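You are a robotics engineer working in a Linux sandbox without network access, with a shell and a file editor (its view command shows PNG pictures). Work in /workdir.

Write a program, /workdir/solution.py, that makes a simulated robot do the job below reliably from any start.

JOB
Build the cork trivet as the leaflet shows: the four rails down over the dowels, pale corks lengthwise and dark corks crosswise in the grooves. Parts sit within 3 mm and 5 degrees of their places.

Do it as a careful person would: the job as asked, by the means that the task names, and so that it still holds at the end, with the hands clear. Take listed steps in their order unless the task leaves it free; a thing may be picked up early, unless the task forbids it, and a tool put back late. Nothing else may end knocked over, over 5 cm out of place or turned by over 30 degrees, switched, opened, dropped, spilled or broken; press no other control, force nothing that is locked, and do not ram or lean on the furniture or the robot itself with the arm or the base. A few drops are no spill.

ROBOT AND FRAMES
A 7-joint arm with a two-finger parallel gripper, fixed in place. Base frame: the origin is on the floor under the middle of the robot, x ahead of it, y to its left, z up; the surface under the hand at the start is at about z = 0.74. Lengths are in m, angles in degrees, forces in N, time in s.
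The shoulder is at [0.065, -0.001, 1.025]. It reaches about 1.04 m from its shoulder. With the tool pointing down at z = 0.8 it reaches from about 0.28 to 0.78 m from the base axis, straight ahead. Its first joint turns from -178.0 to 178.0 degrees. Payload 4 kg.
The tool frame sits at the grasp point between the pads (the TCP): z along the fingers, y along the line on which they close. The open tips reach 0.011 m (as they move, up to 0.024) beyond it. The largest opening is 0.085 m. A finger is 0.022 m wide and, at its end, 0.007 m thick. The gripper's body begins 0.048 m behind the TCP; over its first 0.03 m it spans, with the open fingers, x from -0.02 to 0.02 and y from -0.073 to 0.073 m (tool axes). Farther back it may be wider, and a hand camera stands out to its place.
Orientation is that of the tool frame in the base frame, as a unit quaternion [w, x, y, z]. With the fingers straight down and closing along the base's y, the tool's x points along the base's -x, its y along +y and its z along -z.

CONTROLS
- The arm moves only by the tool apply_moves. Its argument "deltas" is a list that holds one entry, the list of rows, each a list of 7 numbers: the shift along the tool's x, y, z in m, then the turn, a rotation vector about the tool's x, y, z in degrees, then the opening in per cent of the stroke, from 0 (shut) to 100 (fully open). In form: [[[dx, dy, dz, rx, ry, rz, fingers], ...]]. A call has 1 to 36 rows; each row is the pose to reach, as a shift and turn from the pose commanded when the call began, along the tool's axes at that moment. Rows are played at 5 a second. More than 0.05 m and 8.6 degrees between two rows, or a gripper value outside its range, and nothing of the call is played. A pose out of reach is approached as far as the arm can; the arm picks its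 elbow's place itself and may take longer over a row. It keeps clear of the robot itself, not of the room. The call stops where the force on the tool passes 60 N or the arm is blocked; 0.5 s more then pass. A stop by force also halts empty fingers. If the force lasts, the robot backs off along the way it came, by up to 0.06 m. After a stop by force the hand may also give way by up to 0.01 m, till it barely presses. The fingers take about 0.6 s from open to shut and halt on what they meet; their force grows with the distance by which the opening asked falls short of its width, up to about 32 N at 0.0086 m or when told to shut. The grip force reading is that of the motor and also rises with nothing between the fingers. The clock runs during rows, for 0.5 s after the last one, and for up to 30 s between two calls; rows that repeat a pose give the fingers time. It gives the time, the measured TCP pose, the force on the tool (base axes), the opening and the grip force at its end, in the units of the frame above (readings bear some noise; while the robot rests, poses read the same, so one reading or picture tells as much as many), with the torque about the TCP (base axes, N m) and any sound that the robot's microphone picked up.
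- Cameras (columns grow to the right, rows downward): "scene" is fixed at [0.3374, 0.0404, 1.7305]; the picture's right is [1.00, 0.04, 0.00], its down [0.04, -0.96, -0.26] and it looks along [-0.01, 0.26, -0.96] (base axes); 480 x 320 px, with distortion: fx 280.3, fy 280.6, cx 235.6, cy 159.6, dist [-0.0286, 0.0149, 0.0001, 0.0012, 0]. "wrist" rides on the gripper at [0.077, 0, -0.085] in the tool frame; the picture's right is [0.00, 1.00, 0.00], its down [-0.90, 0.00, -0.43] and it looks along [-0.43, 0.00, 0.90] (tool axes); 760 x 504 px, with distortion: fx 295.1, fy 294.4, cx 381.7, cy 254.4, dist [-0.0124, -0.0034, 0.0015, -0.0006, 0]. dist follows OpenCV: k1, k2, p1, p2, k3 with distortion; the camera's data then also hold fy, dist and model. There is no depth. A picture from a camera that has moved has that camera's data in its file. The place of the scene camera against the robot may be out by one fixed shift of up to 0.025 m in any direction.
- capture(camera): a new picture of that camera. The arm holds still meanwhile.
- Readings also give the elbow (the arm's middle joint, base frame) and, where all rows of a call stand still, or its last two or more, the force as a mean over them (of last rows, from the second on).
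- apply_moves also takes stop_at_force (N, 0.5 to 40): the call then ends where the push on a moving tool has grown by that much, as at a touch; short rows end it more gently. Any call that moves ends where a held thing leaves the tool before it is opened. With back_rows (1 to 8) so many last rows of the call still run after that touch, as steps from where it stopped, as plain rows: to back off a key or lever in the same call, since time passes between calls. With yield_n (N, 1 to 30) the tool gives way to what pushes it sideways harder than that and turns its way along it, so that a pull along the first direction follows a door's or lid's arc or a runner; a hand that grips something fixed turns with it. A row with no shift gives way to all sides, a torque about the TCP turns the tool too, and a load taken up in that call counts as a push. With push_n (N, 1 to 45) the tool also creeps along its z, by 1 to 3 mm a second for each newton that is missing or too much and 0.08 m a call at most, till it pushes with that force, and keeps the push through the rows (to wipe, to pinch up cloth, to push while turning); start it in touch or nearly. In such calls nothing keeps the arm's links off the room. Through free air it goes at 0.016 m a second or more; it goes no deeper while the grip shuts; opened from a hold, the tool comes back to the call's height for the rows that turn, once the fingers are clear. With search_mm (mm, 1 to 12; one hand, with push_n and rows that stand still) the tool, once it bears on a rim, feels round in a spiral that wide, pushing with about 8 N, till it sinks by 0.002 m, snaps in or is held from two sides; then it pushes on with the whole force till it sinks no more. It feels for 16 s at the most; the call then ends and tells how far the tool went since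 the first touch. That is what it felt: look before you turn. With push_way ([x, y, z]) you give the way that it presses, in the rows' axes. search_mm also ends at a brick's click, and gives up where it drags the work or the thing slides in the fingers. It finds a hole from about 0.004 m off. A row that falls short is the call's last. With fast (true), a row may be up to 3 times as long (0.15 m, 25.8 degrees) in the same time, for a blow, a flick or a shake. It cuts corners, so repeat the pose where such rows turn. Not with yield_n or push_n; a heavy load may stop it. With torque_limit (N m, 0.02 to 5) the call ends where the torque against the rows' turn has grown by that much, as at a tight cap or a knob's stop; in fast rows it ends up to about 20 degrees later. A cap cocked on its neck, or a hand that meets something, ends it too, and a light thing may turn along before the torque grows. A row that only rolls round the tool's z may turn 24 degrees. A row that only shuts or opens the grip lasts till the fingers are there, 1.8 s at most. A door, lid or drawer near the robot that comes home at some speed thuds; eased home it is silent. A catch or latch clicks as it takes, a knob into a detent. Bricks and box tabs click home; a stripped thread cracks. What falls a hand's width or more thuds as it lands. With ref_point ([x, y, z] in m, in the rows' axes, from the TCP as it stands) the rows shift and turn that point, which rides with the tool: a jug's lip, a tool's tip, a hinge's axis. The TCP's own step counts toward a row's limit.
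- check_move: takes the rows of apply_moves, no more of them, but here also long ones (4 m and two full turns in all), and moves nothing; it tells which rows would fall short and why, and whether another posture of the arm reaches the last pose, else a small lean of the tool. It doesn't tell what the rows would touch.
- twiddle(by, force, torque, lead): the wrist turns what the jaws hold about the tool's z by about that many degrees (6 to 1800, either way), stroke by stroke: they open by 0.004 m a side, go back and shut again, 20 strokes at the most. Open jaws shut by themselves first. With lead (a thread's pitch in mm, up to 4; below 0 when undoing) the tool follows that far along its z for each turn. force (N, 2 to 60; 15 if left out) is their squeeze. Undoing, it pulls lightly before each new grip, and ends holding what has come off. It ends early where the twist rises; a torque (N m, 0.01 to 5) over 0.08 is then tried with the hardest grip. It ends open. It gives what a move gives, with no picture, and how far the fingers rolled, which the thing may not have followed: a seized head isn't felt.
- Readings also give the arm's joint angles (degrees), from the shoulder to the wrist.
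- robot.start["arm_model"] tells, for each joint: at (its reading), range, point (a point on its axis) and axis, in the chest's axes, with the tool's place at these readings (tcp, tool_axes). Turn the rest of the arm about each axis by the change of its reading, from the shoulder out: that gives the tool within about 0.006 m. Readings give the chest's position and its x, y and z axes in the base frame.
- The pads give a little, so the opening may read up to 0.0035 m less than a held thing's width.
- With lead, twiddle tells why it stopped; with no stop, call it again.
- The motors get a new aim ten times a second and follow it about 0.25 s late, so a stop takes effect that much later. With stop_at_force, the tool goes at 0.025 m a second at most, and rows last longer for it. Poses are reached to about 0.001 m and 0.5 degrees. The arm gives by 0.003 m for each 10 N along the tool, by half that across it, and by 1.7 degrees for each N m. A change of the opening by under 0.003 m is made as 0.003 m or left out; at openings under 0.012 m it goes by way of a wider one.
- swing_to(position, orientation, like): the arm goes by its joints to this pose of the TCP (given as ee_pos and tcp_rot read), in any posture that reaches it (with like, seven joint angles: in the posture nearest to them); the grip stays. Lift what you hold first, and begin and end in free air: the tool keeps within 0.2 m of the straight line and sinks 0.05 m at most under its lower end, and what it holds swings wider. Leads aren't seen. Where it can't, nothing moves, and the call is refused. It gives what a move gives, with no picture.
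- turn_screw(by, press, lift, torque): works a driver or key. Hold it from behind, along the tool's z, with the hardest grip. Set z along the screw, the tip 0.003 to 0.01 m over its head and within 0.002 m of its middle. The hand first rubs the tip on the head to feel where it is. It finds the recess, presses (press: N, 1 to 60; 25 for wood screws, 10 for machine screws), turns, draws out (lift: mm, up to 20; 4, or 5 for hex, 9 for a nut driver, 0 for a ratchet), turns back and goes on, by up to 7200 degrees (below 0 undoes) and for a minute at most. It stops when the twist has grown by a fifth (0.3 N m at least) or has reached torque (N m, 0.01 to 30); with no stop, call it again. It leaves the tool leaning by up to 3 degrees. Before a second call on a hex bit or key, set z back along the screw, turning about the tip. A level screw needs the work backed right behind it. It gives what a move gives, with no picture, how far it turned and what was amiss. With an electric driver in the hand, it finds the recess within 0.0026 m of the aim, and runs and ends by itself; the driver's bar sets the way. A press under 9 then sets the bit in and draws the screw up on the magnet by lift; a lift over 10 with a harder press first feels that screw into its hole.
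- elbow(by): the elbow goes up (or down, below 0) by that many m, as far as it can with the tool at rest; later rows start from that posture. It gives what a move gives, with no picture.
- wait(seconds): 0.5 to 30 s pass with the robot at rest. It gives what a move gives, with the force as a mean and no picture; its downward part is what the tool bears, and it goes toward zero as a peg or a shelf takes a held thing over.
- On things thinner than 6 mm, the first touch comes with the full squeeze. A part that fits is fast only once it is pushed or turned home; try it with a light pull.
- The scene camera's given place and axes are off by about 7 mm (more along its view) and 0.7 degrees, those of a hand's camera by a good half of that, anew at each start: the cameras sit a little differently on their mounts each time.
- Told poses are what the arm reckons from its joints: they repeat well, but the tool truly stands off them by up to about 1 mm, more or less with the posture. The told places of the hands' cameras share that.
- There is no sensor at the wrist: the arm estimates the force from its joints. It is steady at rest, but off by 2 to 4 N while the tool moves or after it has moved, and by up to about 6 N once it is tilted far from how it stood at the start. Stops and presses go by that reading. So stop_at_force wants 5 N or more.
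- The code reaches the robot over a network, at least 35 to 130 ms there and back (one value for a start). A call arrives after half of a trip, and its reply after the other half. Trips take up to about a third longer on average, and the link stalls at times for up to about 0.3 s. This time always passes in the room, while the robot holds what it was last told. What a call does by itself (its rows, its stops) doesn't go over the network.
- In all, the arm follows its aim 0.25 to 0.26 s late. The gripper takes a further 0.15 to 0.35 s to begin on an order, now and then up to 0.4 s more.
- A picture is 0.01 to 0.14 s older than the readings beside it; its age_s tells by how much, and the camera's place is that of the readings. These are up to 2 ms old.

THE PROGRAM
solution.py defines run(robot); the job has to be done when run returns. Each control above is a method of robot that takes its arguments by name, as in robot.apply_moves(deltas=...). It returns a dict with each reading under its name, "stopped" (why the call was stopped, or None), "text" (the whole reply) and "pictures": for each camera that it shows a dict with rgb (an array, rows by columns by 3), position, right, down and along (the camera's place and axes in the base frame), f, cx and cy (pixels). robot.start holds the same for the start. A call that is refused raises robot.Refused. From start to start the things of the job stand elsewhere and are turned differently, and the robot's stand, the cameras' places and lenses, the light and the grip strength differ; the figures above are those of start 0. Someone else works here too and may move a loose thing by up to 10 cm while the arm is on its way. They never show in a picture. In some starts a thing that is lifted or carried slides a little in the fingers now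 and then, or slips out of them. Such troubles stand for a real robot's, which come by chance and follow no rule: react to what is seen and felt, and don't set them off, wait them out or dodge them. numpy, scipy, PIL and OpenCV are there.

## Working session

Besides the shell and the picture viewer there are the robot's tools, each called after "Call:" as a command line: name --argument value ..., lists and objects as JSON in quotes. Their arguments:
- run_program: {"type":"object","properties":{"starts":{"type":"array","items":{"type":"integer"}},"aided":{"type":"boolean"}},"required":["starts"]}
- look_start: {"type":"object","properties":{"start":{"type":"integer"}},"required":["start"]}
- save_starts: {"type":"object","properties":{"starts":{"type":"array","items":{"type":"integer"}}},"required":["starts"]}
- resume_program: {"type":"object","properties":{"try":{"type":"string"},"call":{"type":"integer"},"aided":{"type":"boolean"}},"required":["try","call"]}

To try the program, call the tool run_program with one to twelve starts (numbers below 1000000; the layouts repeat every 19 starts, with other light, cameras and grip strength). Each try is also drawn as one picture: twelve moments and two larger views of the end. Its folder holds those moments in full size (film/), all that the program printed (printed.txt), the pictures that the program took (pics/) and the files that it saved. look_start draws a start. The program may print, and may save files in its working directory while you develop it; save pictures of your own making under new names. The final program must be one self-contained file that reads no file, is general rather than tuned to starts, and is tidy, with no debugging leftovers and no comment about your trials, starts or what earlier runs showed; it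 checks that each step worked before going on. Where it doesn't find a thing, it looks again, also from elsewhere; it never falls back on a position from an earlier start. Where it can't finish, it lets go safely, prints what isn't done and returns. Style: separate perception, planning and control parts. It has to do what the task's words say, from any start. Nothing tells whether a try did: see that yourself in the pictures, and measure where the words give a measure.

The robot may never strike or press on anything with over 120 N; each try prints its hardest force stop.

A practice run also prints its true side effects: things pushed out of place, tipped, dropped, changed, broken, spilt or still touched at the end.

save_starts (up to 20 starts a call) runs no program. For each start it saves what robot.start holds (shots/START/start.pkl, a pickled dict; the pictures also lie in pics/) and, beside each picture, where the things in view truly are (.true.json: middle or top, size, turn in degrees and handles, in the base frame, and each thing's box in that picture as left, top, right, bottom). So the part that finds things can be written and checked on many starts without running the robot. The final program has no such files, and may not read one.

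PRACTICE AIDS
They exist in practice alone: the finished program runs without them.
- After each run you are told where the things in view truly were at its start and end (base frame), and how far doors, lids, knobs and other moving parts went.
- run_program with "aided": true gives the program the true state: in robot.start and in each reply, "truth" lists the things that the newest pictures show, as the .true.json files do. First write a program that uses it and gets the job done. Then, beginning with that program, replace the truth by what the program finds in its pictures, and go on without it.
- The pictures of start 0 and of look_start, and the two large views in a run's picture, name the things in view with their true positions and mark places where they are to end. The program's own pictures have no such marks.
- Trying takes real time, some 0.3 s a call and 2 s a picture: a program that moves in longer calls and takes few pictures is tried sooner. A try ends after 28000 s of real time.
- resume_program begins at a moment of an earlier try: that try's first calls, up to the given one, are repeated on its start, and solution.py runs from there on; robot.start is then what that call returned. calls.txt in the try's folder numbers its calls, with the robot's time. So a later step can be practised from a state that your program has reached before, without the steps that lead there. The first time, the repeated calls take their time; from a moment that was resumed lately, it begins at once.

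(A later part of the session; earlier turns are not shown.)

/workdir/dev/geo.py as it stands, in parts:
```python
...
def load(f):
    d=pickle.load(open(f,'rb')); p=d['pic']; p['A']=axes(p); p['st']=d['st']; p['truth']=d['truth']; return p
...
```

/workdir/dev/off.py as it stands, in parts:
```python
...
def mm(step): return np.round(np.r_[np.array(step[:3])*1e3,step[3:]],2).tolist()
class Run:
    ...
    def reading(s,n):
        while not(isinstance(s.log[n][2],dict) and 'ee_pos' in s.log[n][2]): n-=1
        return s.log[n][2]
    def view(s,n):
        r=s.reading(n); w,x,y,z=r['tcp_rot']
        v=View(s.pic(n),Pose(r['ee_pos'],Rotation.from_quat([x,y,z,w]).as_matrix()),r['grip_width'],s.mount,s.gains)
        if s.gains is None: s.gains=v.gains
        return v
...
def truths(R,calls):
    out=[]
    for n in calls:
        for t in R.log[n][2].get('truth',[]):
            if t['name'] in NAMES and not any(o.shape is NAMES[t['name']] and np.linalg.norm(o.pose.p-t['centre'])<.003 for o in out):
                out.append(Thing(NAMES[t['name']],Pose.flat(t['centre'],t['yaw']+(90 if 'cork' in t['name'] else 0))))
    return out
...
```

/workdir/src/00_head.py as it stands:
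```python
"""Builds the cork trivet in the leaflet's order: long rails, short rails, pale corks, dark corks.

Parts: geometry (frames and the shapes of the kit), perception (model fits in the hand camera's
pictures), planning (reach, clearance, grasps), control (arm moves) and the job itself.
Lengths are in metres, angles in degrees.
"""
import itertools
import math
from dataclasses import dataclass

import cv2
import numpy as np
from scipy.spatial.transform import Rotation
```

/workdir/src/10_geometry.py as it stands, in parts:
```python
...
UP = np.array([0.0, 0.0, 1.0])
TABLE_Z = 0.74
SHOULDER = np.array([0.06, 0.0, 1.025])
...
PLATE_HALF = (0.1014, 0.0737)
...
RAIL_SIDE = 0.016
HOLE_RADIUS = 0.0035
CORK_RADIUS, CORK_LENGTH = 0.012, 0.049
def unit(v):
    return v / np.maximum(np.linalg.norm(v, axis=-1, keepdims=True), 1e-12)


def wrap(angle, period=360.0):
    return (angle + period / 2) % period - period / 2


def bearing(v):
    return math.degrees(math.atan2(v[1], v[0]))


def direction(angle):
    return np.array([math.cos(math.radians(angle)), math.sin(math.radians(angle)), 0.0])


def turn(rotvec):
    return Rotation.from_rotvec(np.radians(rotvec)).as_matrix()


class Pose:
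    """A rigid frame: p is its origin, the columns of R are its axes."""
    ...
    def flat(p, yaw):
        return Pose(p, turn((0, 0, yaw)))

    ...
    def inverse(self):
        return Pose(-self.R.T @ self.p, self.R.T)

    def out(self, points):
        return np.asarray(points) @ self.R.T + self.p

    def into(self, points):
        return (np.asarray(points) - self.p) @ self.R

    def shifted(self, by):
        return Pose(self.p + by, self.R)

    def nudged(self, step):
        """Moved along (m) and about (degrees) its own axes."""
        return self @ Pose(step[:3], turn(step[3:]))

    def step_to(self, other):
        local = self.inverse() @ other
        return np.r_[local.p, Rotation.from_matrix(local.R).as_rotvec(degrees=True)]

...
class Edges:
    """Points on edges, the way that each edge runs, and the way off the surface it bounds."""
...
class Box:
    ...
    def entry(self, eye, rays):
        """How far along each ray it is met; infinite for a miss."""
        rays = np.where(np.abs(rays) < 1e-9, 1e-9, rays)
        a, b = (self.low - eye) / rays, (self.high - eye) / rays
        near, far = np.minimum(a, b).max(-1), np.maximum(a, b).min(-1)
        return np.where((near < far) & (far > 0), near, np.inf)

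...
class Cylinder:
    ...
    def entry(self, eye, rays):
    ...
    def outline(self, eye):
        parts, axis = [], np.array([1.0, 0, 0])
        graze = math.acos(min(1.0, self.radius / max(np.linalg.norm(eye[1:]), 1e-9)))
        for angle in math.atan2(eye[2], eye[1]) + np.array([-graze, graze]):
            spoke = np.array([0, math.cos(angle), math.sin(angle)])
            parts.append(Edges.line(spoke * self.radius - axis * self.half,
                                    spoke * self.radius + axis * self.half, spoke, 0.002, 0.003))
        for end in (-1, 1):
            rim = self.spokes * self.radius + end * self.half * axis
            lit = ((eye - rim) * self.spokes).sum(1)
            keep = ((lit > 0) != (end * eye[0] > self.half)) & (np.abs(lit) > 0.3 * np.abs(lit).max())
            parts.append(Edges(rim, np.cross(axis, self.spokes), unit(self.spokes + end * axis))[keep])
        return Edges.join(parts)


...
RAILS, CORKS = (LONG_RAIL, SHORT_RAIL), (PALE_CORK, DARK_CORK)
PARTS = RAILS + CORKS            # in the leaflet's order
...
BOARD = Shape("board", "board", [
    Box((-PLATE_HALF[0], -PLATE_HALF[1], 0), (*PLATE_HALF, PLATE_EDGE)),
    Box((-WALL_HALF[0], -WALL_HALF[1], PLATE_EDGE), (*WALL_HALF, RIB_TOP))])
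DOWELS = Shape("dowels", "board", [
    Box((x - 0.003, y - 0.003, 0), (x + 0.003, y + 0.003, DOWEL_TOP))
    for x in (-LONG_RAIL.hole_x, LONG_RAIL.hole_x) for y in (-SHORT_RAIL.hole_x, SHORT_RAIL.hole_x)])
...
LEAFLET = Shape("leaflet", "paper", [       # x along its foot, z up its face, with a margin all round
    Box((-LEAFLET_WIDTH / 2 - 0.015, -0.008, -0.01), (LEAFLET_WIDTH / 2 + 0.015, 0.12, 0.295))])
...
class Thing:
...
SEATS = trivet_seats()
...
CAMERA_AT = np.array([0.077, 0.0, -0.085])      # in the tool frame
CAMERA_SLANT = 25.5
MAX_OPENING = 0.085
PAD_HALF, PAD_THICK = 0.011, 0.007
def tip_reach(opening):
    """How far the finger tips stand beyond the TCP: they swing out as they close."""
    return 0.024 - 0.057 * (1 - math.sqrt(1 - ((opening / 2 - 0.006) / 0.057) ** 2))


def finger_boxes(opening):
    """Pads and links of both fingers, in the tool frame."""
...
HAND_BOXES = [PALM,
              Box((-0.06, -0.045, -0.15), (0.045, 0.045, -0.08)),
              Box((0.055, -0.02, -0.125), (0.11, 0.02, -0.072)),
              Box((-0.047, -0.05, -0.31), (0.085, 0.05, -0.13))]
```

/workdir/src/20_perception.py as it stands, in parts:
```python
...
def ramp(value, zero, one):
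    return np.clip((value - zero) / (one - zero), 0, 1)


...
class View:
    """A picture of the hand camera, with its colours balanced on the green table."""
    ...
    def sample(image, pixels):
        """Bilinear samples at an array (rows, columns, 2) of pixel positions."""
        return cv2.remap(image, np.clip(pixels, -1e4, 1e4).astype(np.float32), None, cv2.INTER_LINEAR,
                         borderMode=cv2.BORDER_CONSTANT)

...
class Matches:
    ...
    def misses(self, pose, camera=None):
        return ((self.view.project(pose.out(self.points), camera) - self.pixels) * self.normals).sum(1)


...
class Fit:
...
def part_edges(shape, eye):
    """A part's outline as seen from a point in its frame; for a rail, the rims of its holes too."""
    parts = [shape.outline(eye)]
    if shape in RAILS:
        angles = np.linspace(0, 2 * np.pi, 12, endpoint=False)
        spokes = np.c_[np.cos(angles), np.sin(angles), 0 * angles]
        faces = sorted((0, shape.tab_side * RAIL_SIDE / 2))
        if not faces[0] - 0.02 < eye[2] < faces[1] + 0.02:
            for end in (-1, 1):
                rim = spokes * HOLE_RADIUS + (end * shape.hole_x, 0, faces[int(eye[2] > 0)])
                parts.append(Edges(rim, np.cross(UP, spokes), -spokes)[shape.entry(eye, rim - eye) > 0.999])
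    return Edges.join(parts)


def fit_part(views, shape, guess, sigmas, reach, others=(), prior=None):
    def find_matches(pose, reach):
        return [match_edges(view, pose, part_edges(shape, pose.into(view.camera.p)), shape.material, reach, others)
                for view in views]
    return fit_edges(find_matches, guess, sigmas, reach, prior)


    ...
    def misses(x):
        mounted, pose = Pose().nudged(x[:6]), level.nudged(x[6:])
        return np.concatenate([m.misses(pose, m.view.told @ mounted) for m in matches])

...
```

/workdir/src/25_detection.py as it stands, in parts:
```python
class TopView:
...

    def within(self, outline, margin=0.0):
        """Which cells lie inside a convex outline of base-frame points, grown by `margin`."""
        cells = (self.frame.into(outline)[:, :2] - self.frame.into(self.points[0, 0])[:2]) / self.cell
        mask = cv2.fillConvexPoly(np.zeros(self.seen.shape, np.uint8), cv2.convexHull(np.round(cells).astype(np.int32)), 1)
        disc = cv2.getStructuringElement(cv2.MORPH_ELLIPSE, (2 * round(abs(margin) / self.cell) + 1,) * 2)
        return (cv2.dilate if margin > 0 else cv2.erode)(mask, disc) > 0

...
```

View /workdir/v/a.png

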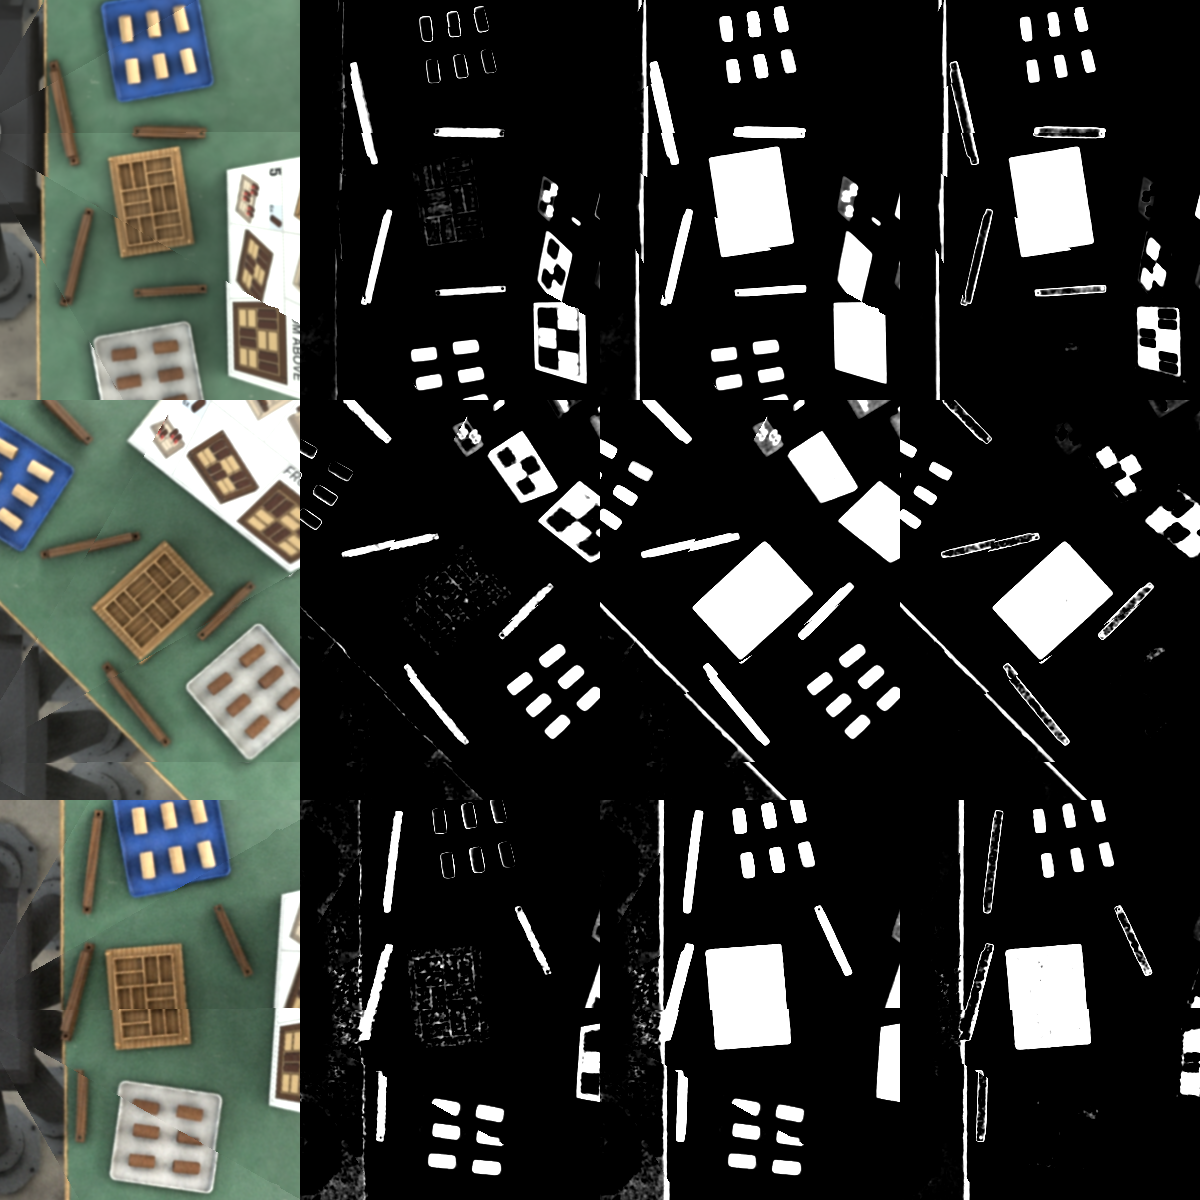

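```bash
cd /workdir && python - <<'E'
s=open('src/20_perception.py').read()
s=s.replace('''        if not faces[0] - 0.02 < eye[2] < faces[1] + 0.02:
            for end in (-1, 1):
                rim = spokes * HOLE_RADIUS + (end * shape.hole_x, 0, faces[int(eye[2] > 0)])
                parts.append(Edges(rim, np.cross(UP, spokes), -spokes)[shape.entry(eye, rim - eye) > 0.999])
''','''        for end in (-1, 1):
            middle = np.array([end * shape.hole_x, 0, faces[int(eye[2] > 0)]])
            distance = np.linalg.norm(eye - middle)
            if abs(eye[2]) > distance ** 2 / 0.3:
                rim = middle + spokes * HOLE_RADIUS
                parts.append(Edges(rim, np.cross(UP, spokes), -spokes)[shape.entry(eye, rim - eye) > 0.999])
''').replace("for a rail, the rims of its holes too.","for a rail, the rims of holes near enough to see too.")
open('src/20_perception.py','w').write(s)
s=open('src/00_head.py').read()
s=s.replace("import itertools\n","import functools\nimport itertools\n").replace("import dataclass","import dataclass, field")
open('src/00_head.py','w').write(s)
E
cat > src/30_planning.py <<'E'


# ======================================================================================
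# Planning
# ======================================================================================

UPPER_ARM, FOREARM, WRIST_TO_TCP = 0.4208, 0.3143, 0.3095
WRIST_RANGE = (0.255, 0.718)     # of its distance from the shoulder
FINGERS_DOWN = np.diag([-1.0, 1.0, -1.0])
HOVER = 0.08                     # how far over its grasp a part is looked at
ROLL_OVER = 52.0                 # a rail that is let go at this roll falls onto its next face


@dataclass
class Scene:
    """What is known of the table."""
    table: np.ndarray = None
    leaflet: Thing = None
    board: Pose = None
    seated: list = field(default_factory=list)
    loose: list = field(default_factory=list)
    bare: TopView = None

    def placed(self, seat):
        return Thing(seat.shape, self.board @ seat.pose)

    def open_seats(self, shape):
        return [seat for seat in SEATS if seat.shape is shape and seat not in self.seated]

    def all_found(self):
        return all(sum(part.shape is shape for part in self.loose) >= len(self.open_seats(shape)) for shape in PARTS)

    def on_board(self, part):
        above = self.board.into(part.skin)
        return bool((np.abs(above[:, :2]) < np.array(PLATE_HALF) - 0.002).all(1).any())

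    def tall(self):
        return [self.leaflet] if self.leaflet else []

    def obstacles(self, but=None):
        trivet = [Thing(BOARD, self.board), Thing(DOWELS, self.board)] + [self.placed(seat) for seat in self.seated]
        return self.tall() + trivet + [part for part in self.loose if part is not but]


def azimuth(point):
    return bearing(np.asarray(point) - SHOULDER)


def hand_pose(point, heading, pitch=0.0, roll=0.0):
    """Fingers down, the camera looking along `heading`; pitch swings the tips that way, roll to its left."""
    return Pose(point, turn((0, 0, heading)) @ turn((0, -pitch, 0)) @ turn((roll, 0, 0)) @ FINGERS_DOWN)


def lean_of(pose):
    """The rotation vector that takes fingers from straight down to where they point."""
    axis = np.cross(-UP, pose.R[:, 2])
    return unit(axis) * math.degrees(math.atan2(np.linalg.norm(axis), -pose.R[2, 2]))


def wrist_of(pose):
    return pose.p - WRIST_TO_TCP * pose.R[:, 2]


def twist_of(pose):
    """About the angle of the last joint: 0 with the camera on the side away from the shoulder."""
    upright = turn(-lean_of(pose)) @ pose.R
    return wrap(bearing(upright[:, 0]) - azimuth(wrist_of(pose)))


def plain_posture(pose):
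    """Joint angles with the elbow straight up, near enough to judge a pose and choose a posture by."""
    reach = wrist_of(pose) - SHOULDER
    span = np.clip(np.linalg.norm(reach), *WRIST_RANGE)
    bend = math.degrees(math.acos((span ** 2 - UPPER_ARM ** 2 - FOREARM ** 2) / (2 * UPPER_ARM * FOREARM)))
    lift = math.degrees(math.acos((span ** 2 + UPPER_ARM ** 2 - FOREARM ** 2) / (2 * UPPER_ARM * span)))
    shoulder = math.degrees(math.atan2(np.hypot(*reach[:2]), reach[2])) - lift
    outward = math.degrees(math.atan2(pose.R[:, 2] @ direction(bearing(reach)), -pose.R[2, 2]))
    return [bearing(reach), shoulder, 0.0, bend, 0.0, 180 - shoulder - bend - outward, twist_of(pose)]


def strain(pose):
    """How awkward a hand pose is for the arm; infinite where it is out of reach."""
    if not WRIST_RANGE[0] < np.linalg.norm(wrist_of(pose) - SHOULDER) < WRIST_RANGE[1]:
        return math.inf
    joints = plain_posture(pose)
    if abs(joints[0]) > 115 or not 6 < joints[5] < 112 or abs(joints[6]) > 172:
        return math.inf
    return (joints[6] / 110) ** 4


@functools.lru_cache(maxsize=32)
def hand_skin(*openings):
    """Points on the hand, in the tool frame, with the fingers at each of the openings."""
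    return np.concatenate([box.skin(0.025) for box in HAND_BOXES] + [
        box.skin(0.004 if box.high[2] > tip_reach(opening) - 0.02 else 0.012)
        for opening in openings for box in finger_boxes(opening)])


def clearance(points, obstacles):
    """How near the points come to the table or an obstacle."""
    low = points[points[:, 2] < max(TABLE_Z + 0.09, points[:, 2].min() + 1e-6)]
    return min([points[:, 2].min() - TABLE_Z] + [
        thing.distance(points if thing.shape is LEAFLET else low).min() for thing in obstacles])


def cheapest(options, extra):
    """Of (cost, option) pairs, the option for which cost plus `extra(option)` is least; None if all are infinite."""
    best, least = None, math.inf
    for cost, option in sorted(options, key=lambda pair: pair[0]):
        if cost >= least:
            break
        cost += extra(option)
        if cost < least:
            best, least = option, cost
    return best


def crowding(gap, least, ample):
    """A cost that is nothing for an ample gap and infinite below the least one."""
    return math.inf if gap < least else 4 * float(ramp(gap, ample, least))


def camera_view(target, distance, heading, pitch=-SIGHT_SLANT, roll=0.0):
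    """The hand pose that shows `target` in the part of the picture that the fingers leave free."""
    R = hand_pose((0, 0, 0), heading, pitch, roll).R
    sight = R @ turn((0, -SIGHT_SLANT, 0)) @ UP
    return Pose(np.asarray(target) - distance * sight - R @ CAMERA_AT, R)


def plan_view(target, distance, scene, headings=range(0, 360, 30), pitch=-SIGHT_SLANT):
    """A pose to look at `target` from: at one of the headings and as near to the given pitch as can be."""
    options = []
    for heading, tilt, roll in itertools.product(headings, (0, -14, 14, -28), (0, -14, 14, -28, 28)):
        pose = camera_view(target, distance, heading, pitch + tilt, roll)
        options.append((0.2 * math.hypot(tilt, roll) + strain(pose), pose))
    return cheapest(options, lambda pose: crowding(
        clearance(pose.out(hand_skin(MAX_OPENING)), scene.tall()), 0.01, 0.03))


def straight_path(start, end):
    return lambda t: start.nudged(t * start.step_to(end))


def arc_path(start, end):
    """Carries the wrist round the shoulder; the hand turns early, the way that its last joint allows."""
    def coordinates(pose):
        wrist = wrist_of(pose) - SHOULDER
        return np.r_[np.hypot(*wrist[:2]), bearing(wrist), pose.p[2], twist_of(pose), lean_of(pose)]

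    a, b = coordinates(start), coordinates(end)

    def at(t):
        radius, angle, z, _, *lean = a + t * (b - a)
        twist = a[3] + min(1.0, t / 0.7) * (b[3] - a[3])
        R = turn(lean) @ hand_pose((0, 0, 0), angle + twist + 180).R
        point = SHOULDER + radius * direction(angle) + WRIST_TO_TCP * R[:, 2]
        return Pose((point[0], point[1], z), R)
    return at


def along_path(path, stride):
    """Poses at most `stride` and a row's turn apart, easing in at the end so that it is met exactly."""
    ts = np.linspace(0, 1, 41)
    poses = [path(t) for t in ts]
    steps = np.array([a.step_to(b) for a, b in zip(poses, poses[1:])])
    cost = np.maximum(np.linalg.norm(steps[:, :3], axis=1) / stride, np.linalg.norm(steps[:, 3:], axis=1) / 7.5)
    spent = np.r_[0, np.cumsum(cost + 1e-9)]
    ease, total = min(0.006 / stride, 0.3), spent[-1]
    if total < 2 * ease:
        return [path(1.0)]
    marks = np.r_[np.linspace(0, total - ease, math.ceil(total - ease) + 1)[1:], total]
    return [path(t) for t in np.interp(marks, spent, ts)]


def plan_route(start, goal, height, skin, scene):
    """Paths up to `height`, over to the goal and down, drawn in toward the robot as far as the leaflet asks."""
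    def drawn_in(pose, radius):
        wrist = (wrist_of(pose) - SHOULDER) * (1, 1, 0)
        return pose.shifted(-unit(wrist) * max(0.0, np.linalg.norm(wrist) - radius))

    def gap(pose):
        return clearance(pose.out(skin), scene.tall())

    rise, over = (pose.shifted(UP * max(0.0, height - pose.p[2])) for pose in (start, goal))
    needed = min(0.02, gap(rise), gap(over)) - 0.002
    for radius in (1.0, 0.55, 0.48, 0.42, 0.36, 0.3):
        stops = [rise, drawn_in(rise, radius), drawn_in(over, radius), over]
        middle = arc_path(*stops[1:3])
        if all(gap(middle(t)) > needed for t in np.linspace(0, 1, 25)):
            break
    before, after = ([straight_path(a, b) for a, b in zip(poses, poses[1:]) if np.linalg.norm(a.p - b.p) > 5e-4]
                     for poses in ([start] + stops[:2], stops[2:] + [goal]))
    return before + [middle] + after


def upright(part):
    """The roll that turns a part's frame into the like one that points most nearly up, and that frame."""
    up = part.pose.R.T @ UP
    roll = math.degrees(math.atan2(-up[1], up[2]))
    if part.shape in RAILS:
        roll = 90 * round(roll / 90)
    return roll, part.pose.nudged((0, 0, 0, roll, 0, 0))


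@dataclass
class Grasp:
    shape: Shape
    hand: Pose
    hold: Pose          # the part's upright frame in the tool frame
    width: float        # of the part between the pads
    opening: float      # on the way down
    final: bool         # whether the part can go to its seat in this grasp
    roll_over: float = 0.0      # the roll at which it is to be set down


def grasp_options(part):
    """Ways to take a part, with their costs. Leaning ones reach nearer and farther, to fetch it."""
    roll_needed, frame = upright(part)

    def hand(point, heading, pitch, roll, width, rise):
        """The pose in the part's frame with the finger tips `rise` short of its axis."""
        return hand_pose(point, heading, pitch, roll) @ Pose((0, 0, -tip_reach(width) - rise))

    if part.shape in RAILS:
        for heading, shift, pitch, roll, opening in itertools.product(
                (0, 180), (0, 0.02, -0.025, 0.05, -0.05), (0, -18, 18), (0, -8, 8, -16, 16), (0.034, 0.026)):
            square = pitch == roll == 0
            roll_over = np.sign(roll_needed) * ROLL_OVER * square
            point = -direction(heading) * (shift + part.shape.hole_x - 0.5 * (CAMERA_AT[0] + part.shape.hole_x))
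            local = hand(point, heading, pitch, roll, RAIL_SIDE, 0.003 if roll_over else 0.001)
            final = square and not roll_needed and 0 <= shift <= 0.02
            cost = 10 * (not final) + 5 * (not square) + 0.1 * abs(pitch) + 0.15 * abs(roll) + 60 * abs(shift)
            yield cost + 2 * (opening < 0.03), Grasp(
                part.shape, frame @ local, local.inverse(), RAIL_SIDE, opening, final, roll_over)
        return
    for heading, pitch, rise, opening in itertools.product(
            (90, 270), (0, -12, 12, -24, 24, -36, 36), (0.002, 0.005, 0.008), (0.064, 0.055)):
        local, unpitched = (hand((0, 0, 0), heading, angle, 0, CORK_LENGTH, rise) for angle in (pitch, 0))
        yield 0.1 * abs(pitch) + 900 * (rise - 0.002) + 2 * (opening < 0.06), Grasp(
            part.shape, frame @ local, unpitched.inverse(), CORK_LENGTH, opening, True)
    for heading, pitch, roll, opening in itertools.product(
            (0, 180), (0, -12, 12, -24, 24, -36, 36), (0, -15, 15), (0.044, 0.032)):
        local = hand((0, 0, 0), heading, pitch, roll, 2 * CORK_RADIUS, -0.004)
        yield 10 + 0.1 * abs(pitch) + 0.1 * abs(roll) + 2 * (opening < 0.04), Grasp(
            part.shape, frame @ local, local.inverse(), 2 * CORK_RADIUS, opening, False)


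def plan_grasp(part, obstacles, failed=()):
    """The best grasp that is in reach, clear of the obstacles and unlike those that failed; or None."""
    def difficulty(grasp):
        cost = strain(grasp.hand) + strain(grasp.hand.shifted(UP * HOVER))
        if cost == math.inf:
            return cost
        steps = (grasp.hand.step_to(other) for other in failed)
        cost += 6 * sum(np.linalg.norm(step[:3]) < 0.012 and np.linalg.norm(step[3:]) < 7 for step in steps)
        points = grasp.hand.out(hand_skin(grasp.opening, grasp.width))
        return cost + crowding(clearance(points, obstacles), 0.0005, 0.005)
    return cheapest(grasp_options(part), difficulty)


def just_clear(hand, skin, obstacles):
    """The hand pose, raised till the fingers clear the table and the obstacles."""
    for lift in np.arange(0, 0.02, 0.0005):
        if clearance(hand.out(skin) + UP * lift, obstacles) > 0.001:
            break
    return hand.shifted(UP * lift)


def plan_flip(seat, grasp, scene):
    """Which way round a held part is to go into its seat, as a turn about the vertical; or None."""
    def difficulty(flip):
        hand = scene.placed(seat).pose @ Pose.flat((0, 0, 0.005), flip) @ grasp.hold.inverse()
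        return (strain(hand) + strain(hand.shifted(UP * 0.04))
                + crowding(clearance(hand.out(hand_skin(grasp.width)) + UP * 0.02, scene.tall()), 0.0, 0.03))
    return cheapest([(0, 0), (0, 180)], difficulty)


def plan_rest(grasp, hand, scene, failed=()):
    """A hand pose that sets the held part down on bare table, where it can be taken for its seat; or None."""
    shape, now = grasp.shape, hand @ grasp.hold
    room = cv2.distanceTransform((scene.bare.like("table") > 0.5).astype(np.uint8), cv2.DIST_L2, 5) * scene.bare.cell
    spots = scene.bare.points[::6, ::6][room[::6, ::6] > 0.045]
    radii = np.linalg.norm((spots - SHOULDER)[:, :2], axis=1)
    spots = [spot for spot in spots[(0.31 < radii) & (radii < 0.62)]
             if all(np.linalg.norm((spot - other)[:2]) > 0.06 for other in failed)]
    obstacles, skin = scene.obstacles(), hand_skin(grasp.width, grasp.width + 0.008)
    axis = np.linspace(-0.5, 0.5, 9)[:, None] * (shape.length, 0, 0)

    def resting(spot, yaw):
        pose = Pose.flat((*spot[:2], 0), yaw).nudged((0, 0, 0, grasp.roll_over, 0, 0))
        return Thing(shape, pose.shifted(UP * (TABLE_Z - (shape.corners @ pose.R.T)[:, 2].min())))

    def difficulty(place):
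        part = resting(*place)
        if scene.bare.at(room, part.pose.out(axis)).min() < 0.04:
            return math.inf
        pose = part.pose @ grasp.hold.inverse()
        cost = strain(pose) + strain(pose.shifted(UP * 0.04))
        if cost == math.inf or min(thing.distance(part.skin).min() for thing in obstacles) < 0.035:
            return math.inf
        return cost + crowding(clearance(pose.out(skin) + UP * 0.02, scene.tall()), 0.015, 0.04)

    place = cheapest([(10 * np.linalg.norm((spot - now.p)[:2]) + abs(twist) / 90, (spot, now.yaw + twist))
                      for spot in spots for twist in (0, -30, 30, -60, 60, -90, 90, 180)], difficulty)
    return place and just_clear(resting(*place).pose @ grasp.hold.inverse(), skin, [])
E
cat > src/40_control.py <<'E'


# ======================================================================================
# Control
# ======================================================================================

CARRY_LEVEL = TABLE_Z + 0.047    # that finger tips and held parts stay above between places


class Trouble(Exception):
    """A step did not work; the message says what was seen or felt."""


class Arm:
    """Moves the hand through base-frame poses and keeps its newest readings."""

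    def __init__(self, robot):
        self.robot, self.reading = robot, robot.start
        self.order, self.grasp = MAX_OPENING, None
        self.mount, self.gains = Pose(), None

    @property
    def pose(self):
        w, x, y, z = self.reading["tcp_rot"]
        return Pose(self.reading["ee_pos"], Rotation.from_quat([x, y, z, w]).as_matrix())

    @property
    def opening(self):
        return self.reading["grip_width"]

    def look(self):
        reply = self.robot.capture(camera="wrist")
        self.note(reply)
        return View(reply["pictures"]["wrist"], self.pose, self.opening, self.mount, self.gains)

    def note(self, reply):
        """Takes in a reply, and tells when the fingers have lost their part."""
        self.reading = {**self.reading, **reply}
        if self.grasp and ("left the tool" in (reply["stopped"] or "") or self.opening < self.grasp.width - 0.008):
            shape, self.grasp = self.grasp.shape, None
            raise Trouble(f"the {shape.name} slipped out of the fingers")

    def play(self, poses, **options):
        """Goes through the poses; True if a touch that was asked for ended the move."""
        percent = float(np.clip(100 * self.order / MAX_OPENING, 0, 100))
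        while poses:
            base, rows = self.pose, []
            for pose in poses[:36]:
                step = base.step_to(pose)
                if rows and np.linalg.norm(step[3:]) > 165:
                    break
                rows.append([*map(float, step), percent])
            poses = poses[len(rows):]
            try:
                self.note(self.robot.apply_moves(deltas=[rows], **options))
            except self.robot.Refused as refusal:
                raise Trouble(f"a move was refused: {refusal}") from refusal
            if self.reading["stopped"] and options:
                return True
            if self.reading["stopped"] or "out of reach" in self.reading["text"]:
                raise Trouble(f"a move was not completed: {self.reading['stopped'] or 'out of reach'}")
        return False

    def move(self, goal, stride=0.02):
        self.play(along_path(straight_path(self.pose, goal), stride))

    def rise(self, by):
        self.move(self.pose.shifted(UP * by), 0.015)

    def feel(self, goal, force=8.0, stride=0.004):
        """Comes over the goal, then goes down to it until something is touched; gives the height left to go."""
        height = self.pose.p[2] - goal.p[2]
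        heights = np.linspace(max(0.0, height - 0.005), 0, 1 + max(0, math.ceil((height - 0.005) / stride)))
        first = along_path(straight_path(self.pose, goal.shifted(UP * heights[0])), 0.02)
        touched = self.play(first + [goal.shifted(UP * h) for h in heights[1:]], stop_at_force=force)
        return self.pose.p[2] - goal.p[2] if touched else 0.0

    def travel(self, goal, scene):
        """Takes the hand, and what it holds, over the things on the table and round the leaflet."""
        skin = hand_skin(round(self.opening, 2), self.order)
        if self.grasp:
            skin = np.concatenate([skin, self.grasp.hold.out(self.grasp.shape.skin)])
        height = CARRY_LEVEL + max(-(skin @ pose.R.T)[:, 2].min() for pose in (self.pose, goal))
        paths = plan_route(self.pose, goal, height, skin, scene)
        self.play([pose for path in paths for pose in along_path(path, 0.02 if self.grasp else 0.04)])

    def grip(self, opening):
        self.order = opening
        self.play([self.pose])
        return self.opening

    def release(self, opening):
        self.grasp = None
        self.grip(opening)

    def swing(self, goal):
        """Goes by the joints, into the plain elbow-up posture."""
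        x, y, z, w = map(float, Rotation.from_matrix(goal.R).as_quat())
        try:
            self.note(self.robot.swing_to(position=goal.p.tolist(), orientation=[w, x, y, z],
                                          like=[float(angle) for angle in plain_posture(goal)]))
        except self.robot.Refused:
            return False
        return not self.reading["stopped"]
E
python - <<'E'
s=open('/workdir/src/10_geometry.py').read()
s=s.replace("CAMERA_SLANT = 25.5\n","SIGHT_SLANT = 11.5               # from the tool's z to the middle of the view that the fingers leave free\n")
open('/workdir/src/10_geometry.py','w').write(s)
s=open('/workdir/src/25_detection.py').read()
s=s.replace('''    def within(self, outline, margin=0.0):
        """Which cells lie inside a convex outline of base-frame points, grown by `margin`."""
        cells = (self.frame.into(outline)[:, :2] - self.frame.into(self.points[0, 0])[:2]) / self.cell
        mask = cv2.fillConvexPoly(np.zeros(self.seen.shape, np.uint8), cv2.convexHull(np.round(cells).astype(np.int32)), 1)
''','''    def cells(self, points):
        """Columns and rows under base-frame points."""
        return (self.frame.into(points)[:, :2] - self.frame.into(self.points[0, 0])[:2]) / self.cell

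    def at(self, values, points):
        return View.sample(values.astype(np.float32), self.cells(points)[None])[0]

    def within(self, outline, margin=0.0):
        """Which cells lie inside a convex outline of base-frame points, grown by `margin`."""
        hull = cv2.convexHull(np.round(self.cells(outline)).astype(np.int32))
        mask = cv2.fillConvexPoly(np.zeros(self.seen.shape, np.uint8), hull, 1)
''')
open('/workdir/src/25_detection.py','w').write(s)
import pickle
L=pickle.load(open('/workdir/runs/005_start0/log.pkl','rb'))
print({k:v for k,v in L[21][2].items() if k!='truth'})
E
cat > dev/t2.py <<'E'
exec(open('/workdir/dev/off.py').read())
R=Run('005_start0',Pose().nudged([.00028,-.00042,.0077,-.10,-.015,.36])); R.view(R.caps[0])
for n in (91,102,113,124,135,146,157,169,180,192,204,215):
    v=R.view(n); T=[t for t in truths(R,[n]) if t.shape in CORKS]
    t=min(T,key=lambda t:np.linalg.norm(t.pose.p-v.tool.p))
    f=fit_part([v],t.shape,t.pose,[.01,.01,.01,1e-3,.3,5],.003)
    g=fit_part([v],t.shape,t.pose,[.01,.01,1e-5,1e-3,.3,5],.003); m=g.matches[0]; r=m.misses(g.pose); lw=m.lengthwise[m.found]
    print(n,t.shape.name,'%.2f %.2f'%(f.lengthwise,f.crosswise),mm(t.pose.step_to(f.pose))[:3],'px miss at true z: sides %.2f ends %.2f'%(np.median(r[lw]),np.median(r[~lw])))
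E
python dev/t2.py
```

```text
{'stopped': None, 'text': 'taken', 'taken': ''}
91 pale cork 1.00 0.82 [-1.52, 0.7, -1.37] px miss at true z: sides -0.07 ends 0.91
102 pale cork 1.00 0.86 [-1.58, 0.93, -1.37] px miss at true z: sides -0.04 ends 0.79
113 pale cork 1.00 0.86 [-0.92, 1.32, -1.29] px miss at true z: sides -0.07 ends 0.82
124 pale cork 1.00 0.86 [-0.93, 0.23, -1.49] px miss at true z: sides -0.10 ends 1.10
135 pale cork 1.00 0.81 [-0.72, 0.39, -1.43] px miss at true z: sides 0.01 ends 0.90
146 pale cork 1.00 0.82 [-1.41, 0.14, -1.37] px miss at true z: sides -0.02 ends 0.79
157 dark cork 1.00 1.00 [0.4, -1.48, -2.46] px miss at true z: sides 0.29 ends 0.47
169 dark cork 1.00 0.89 [0.35, -0.71, -2.6] px miss at true z: sides 0.23 ends 0.15
180 dark cork 1.00 0.96 [0.05, -0.79, -2.37] px miss at true z: sides 0.24 ends 0.51
192 dark cork 1.00 0.89 [0.96, -0.62, -2.18] px miss at true z: sides 0.12 ends 0.90
204 dark cork 1.00 0.93 [0.69, -1.33, -2.29] px miss at true z: sides 0.21 ends 0.87
215 dark cork 1.00 0.93 [0.08, -0.7, -2.7] px miss at true z: sides 0.30 ends 0.38
```

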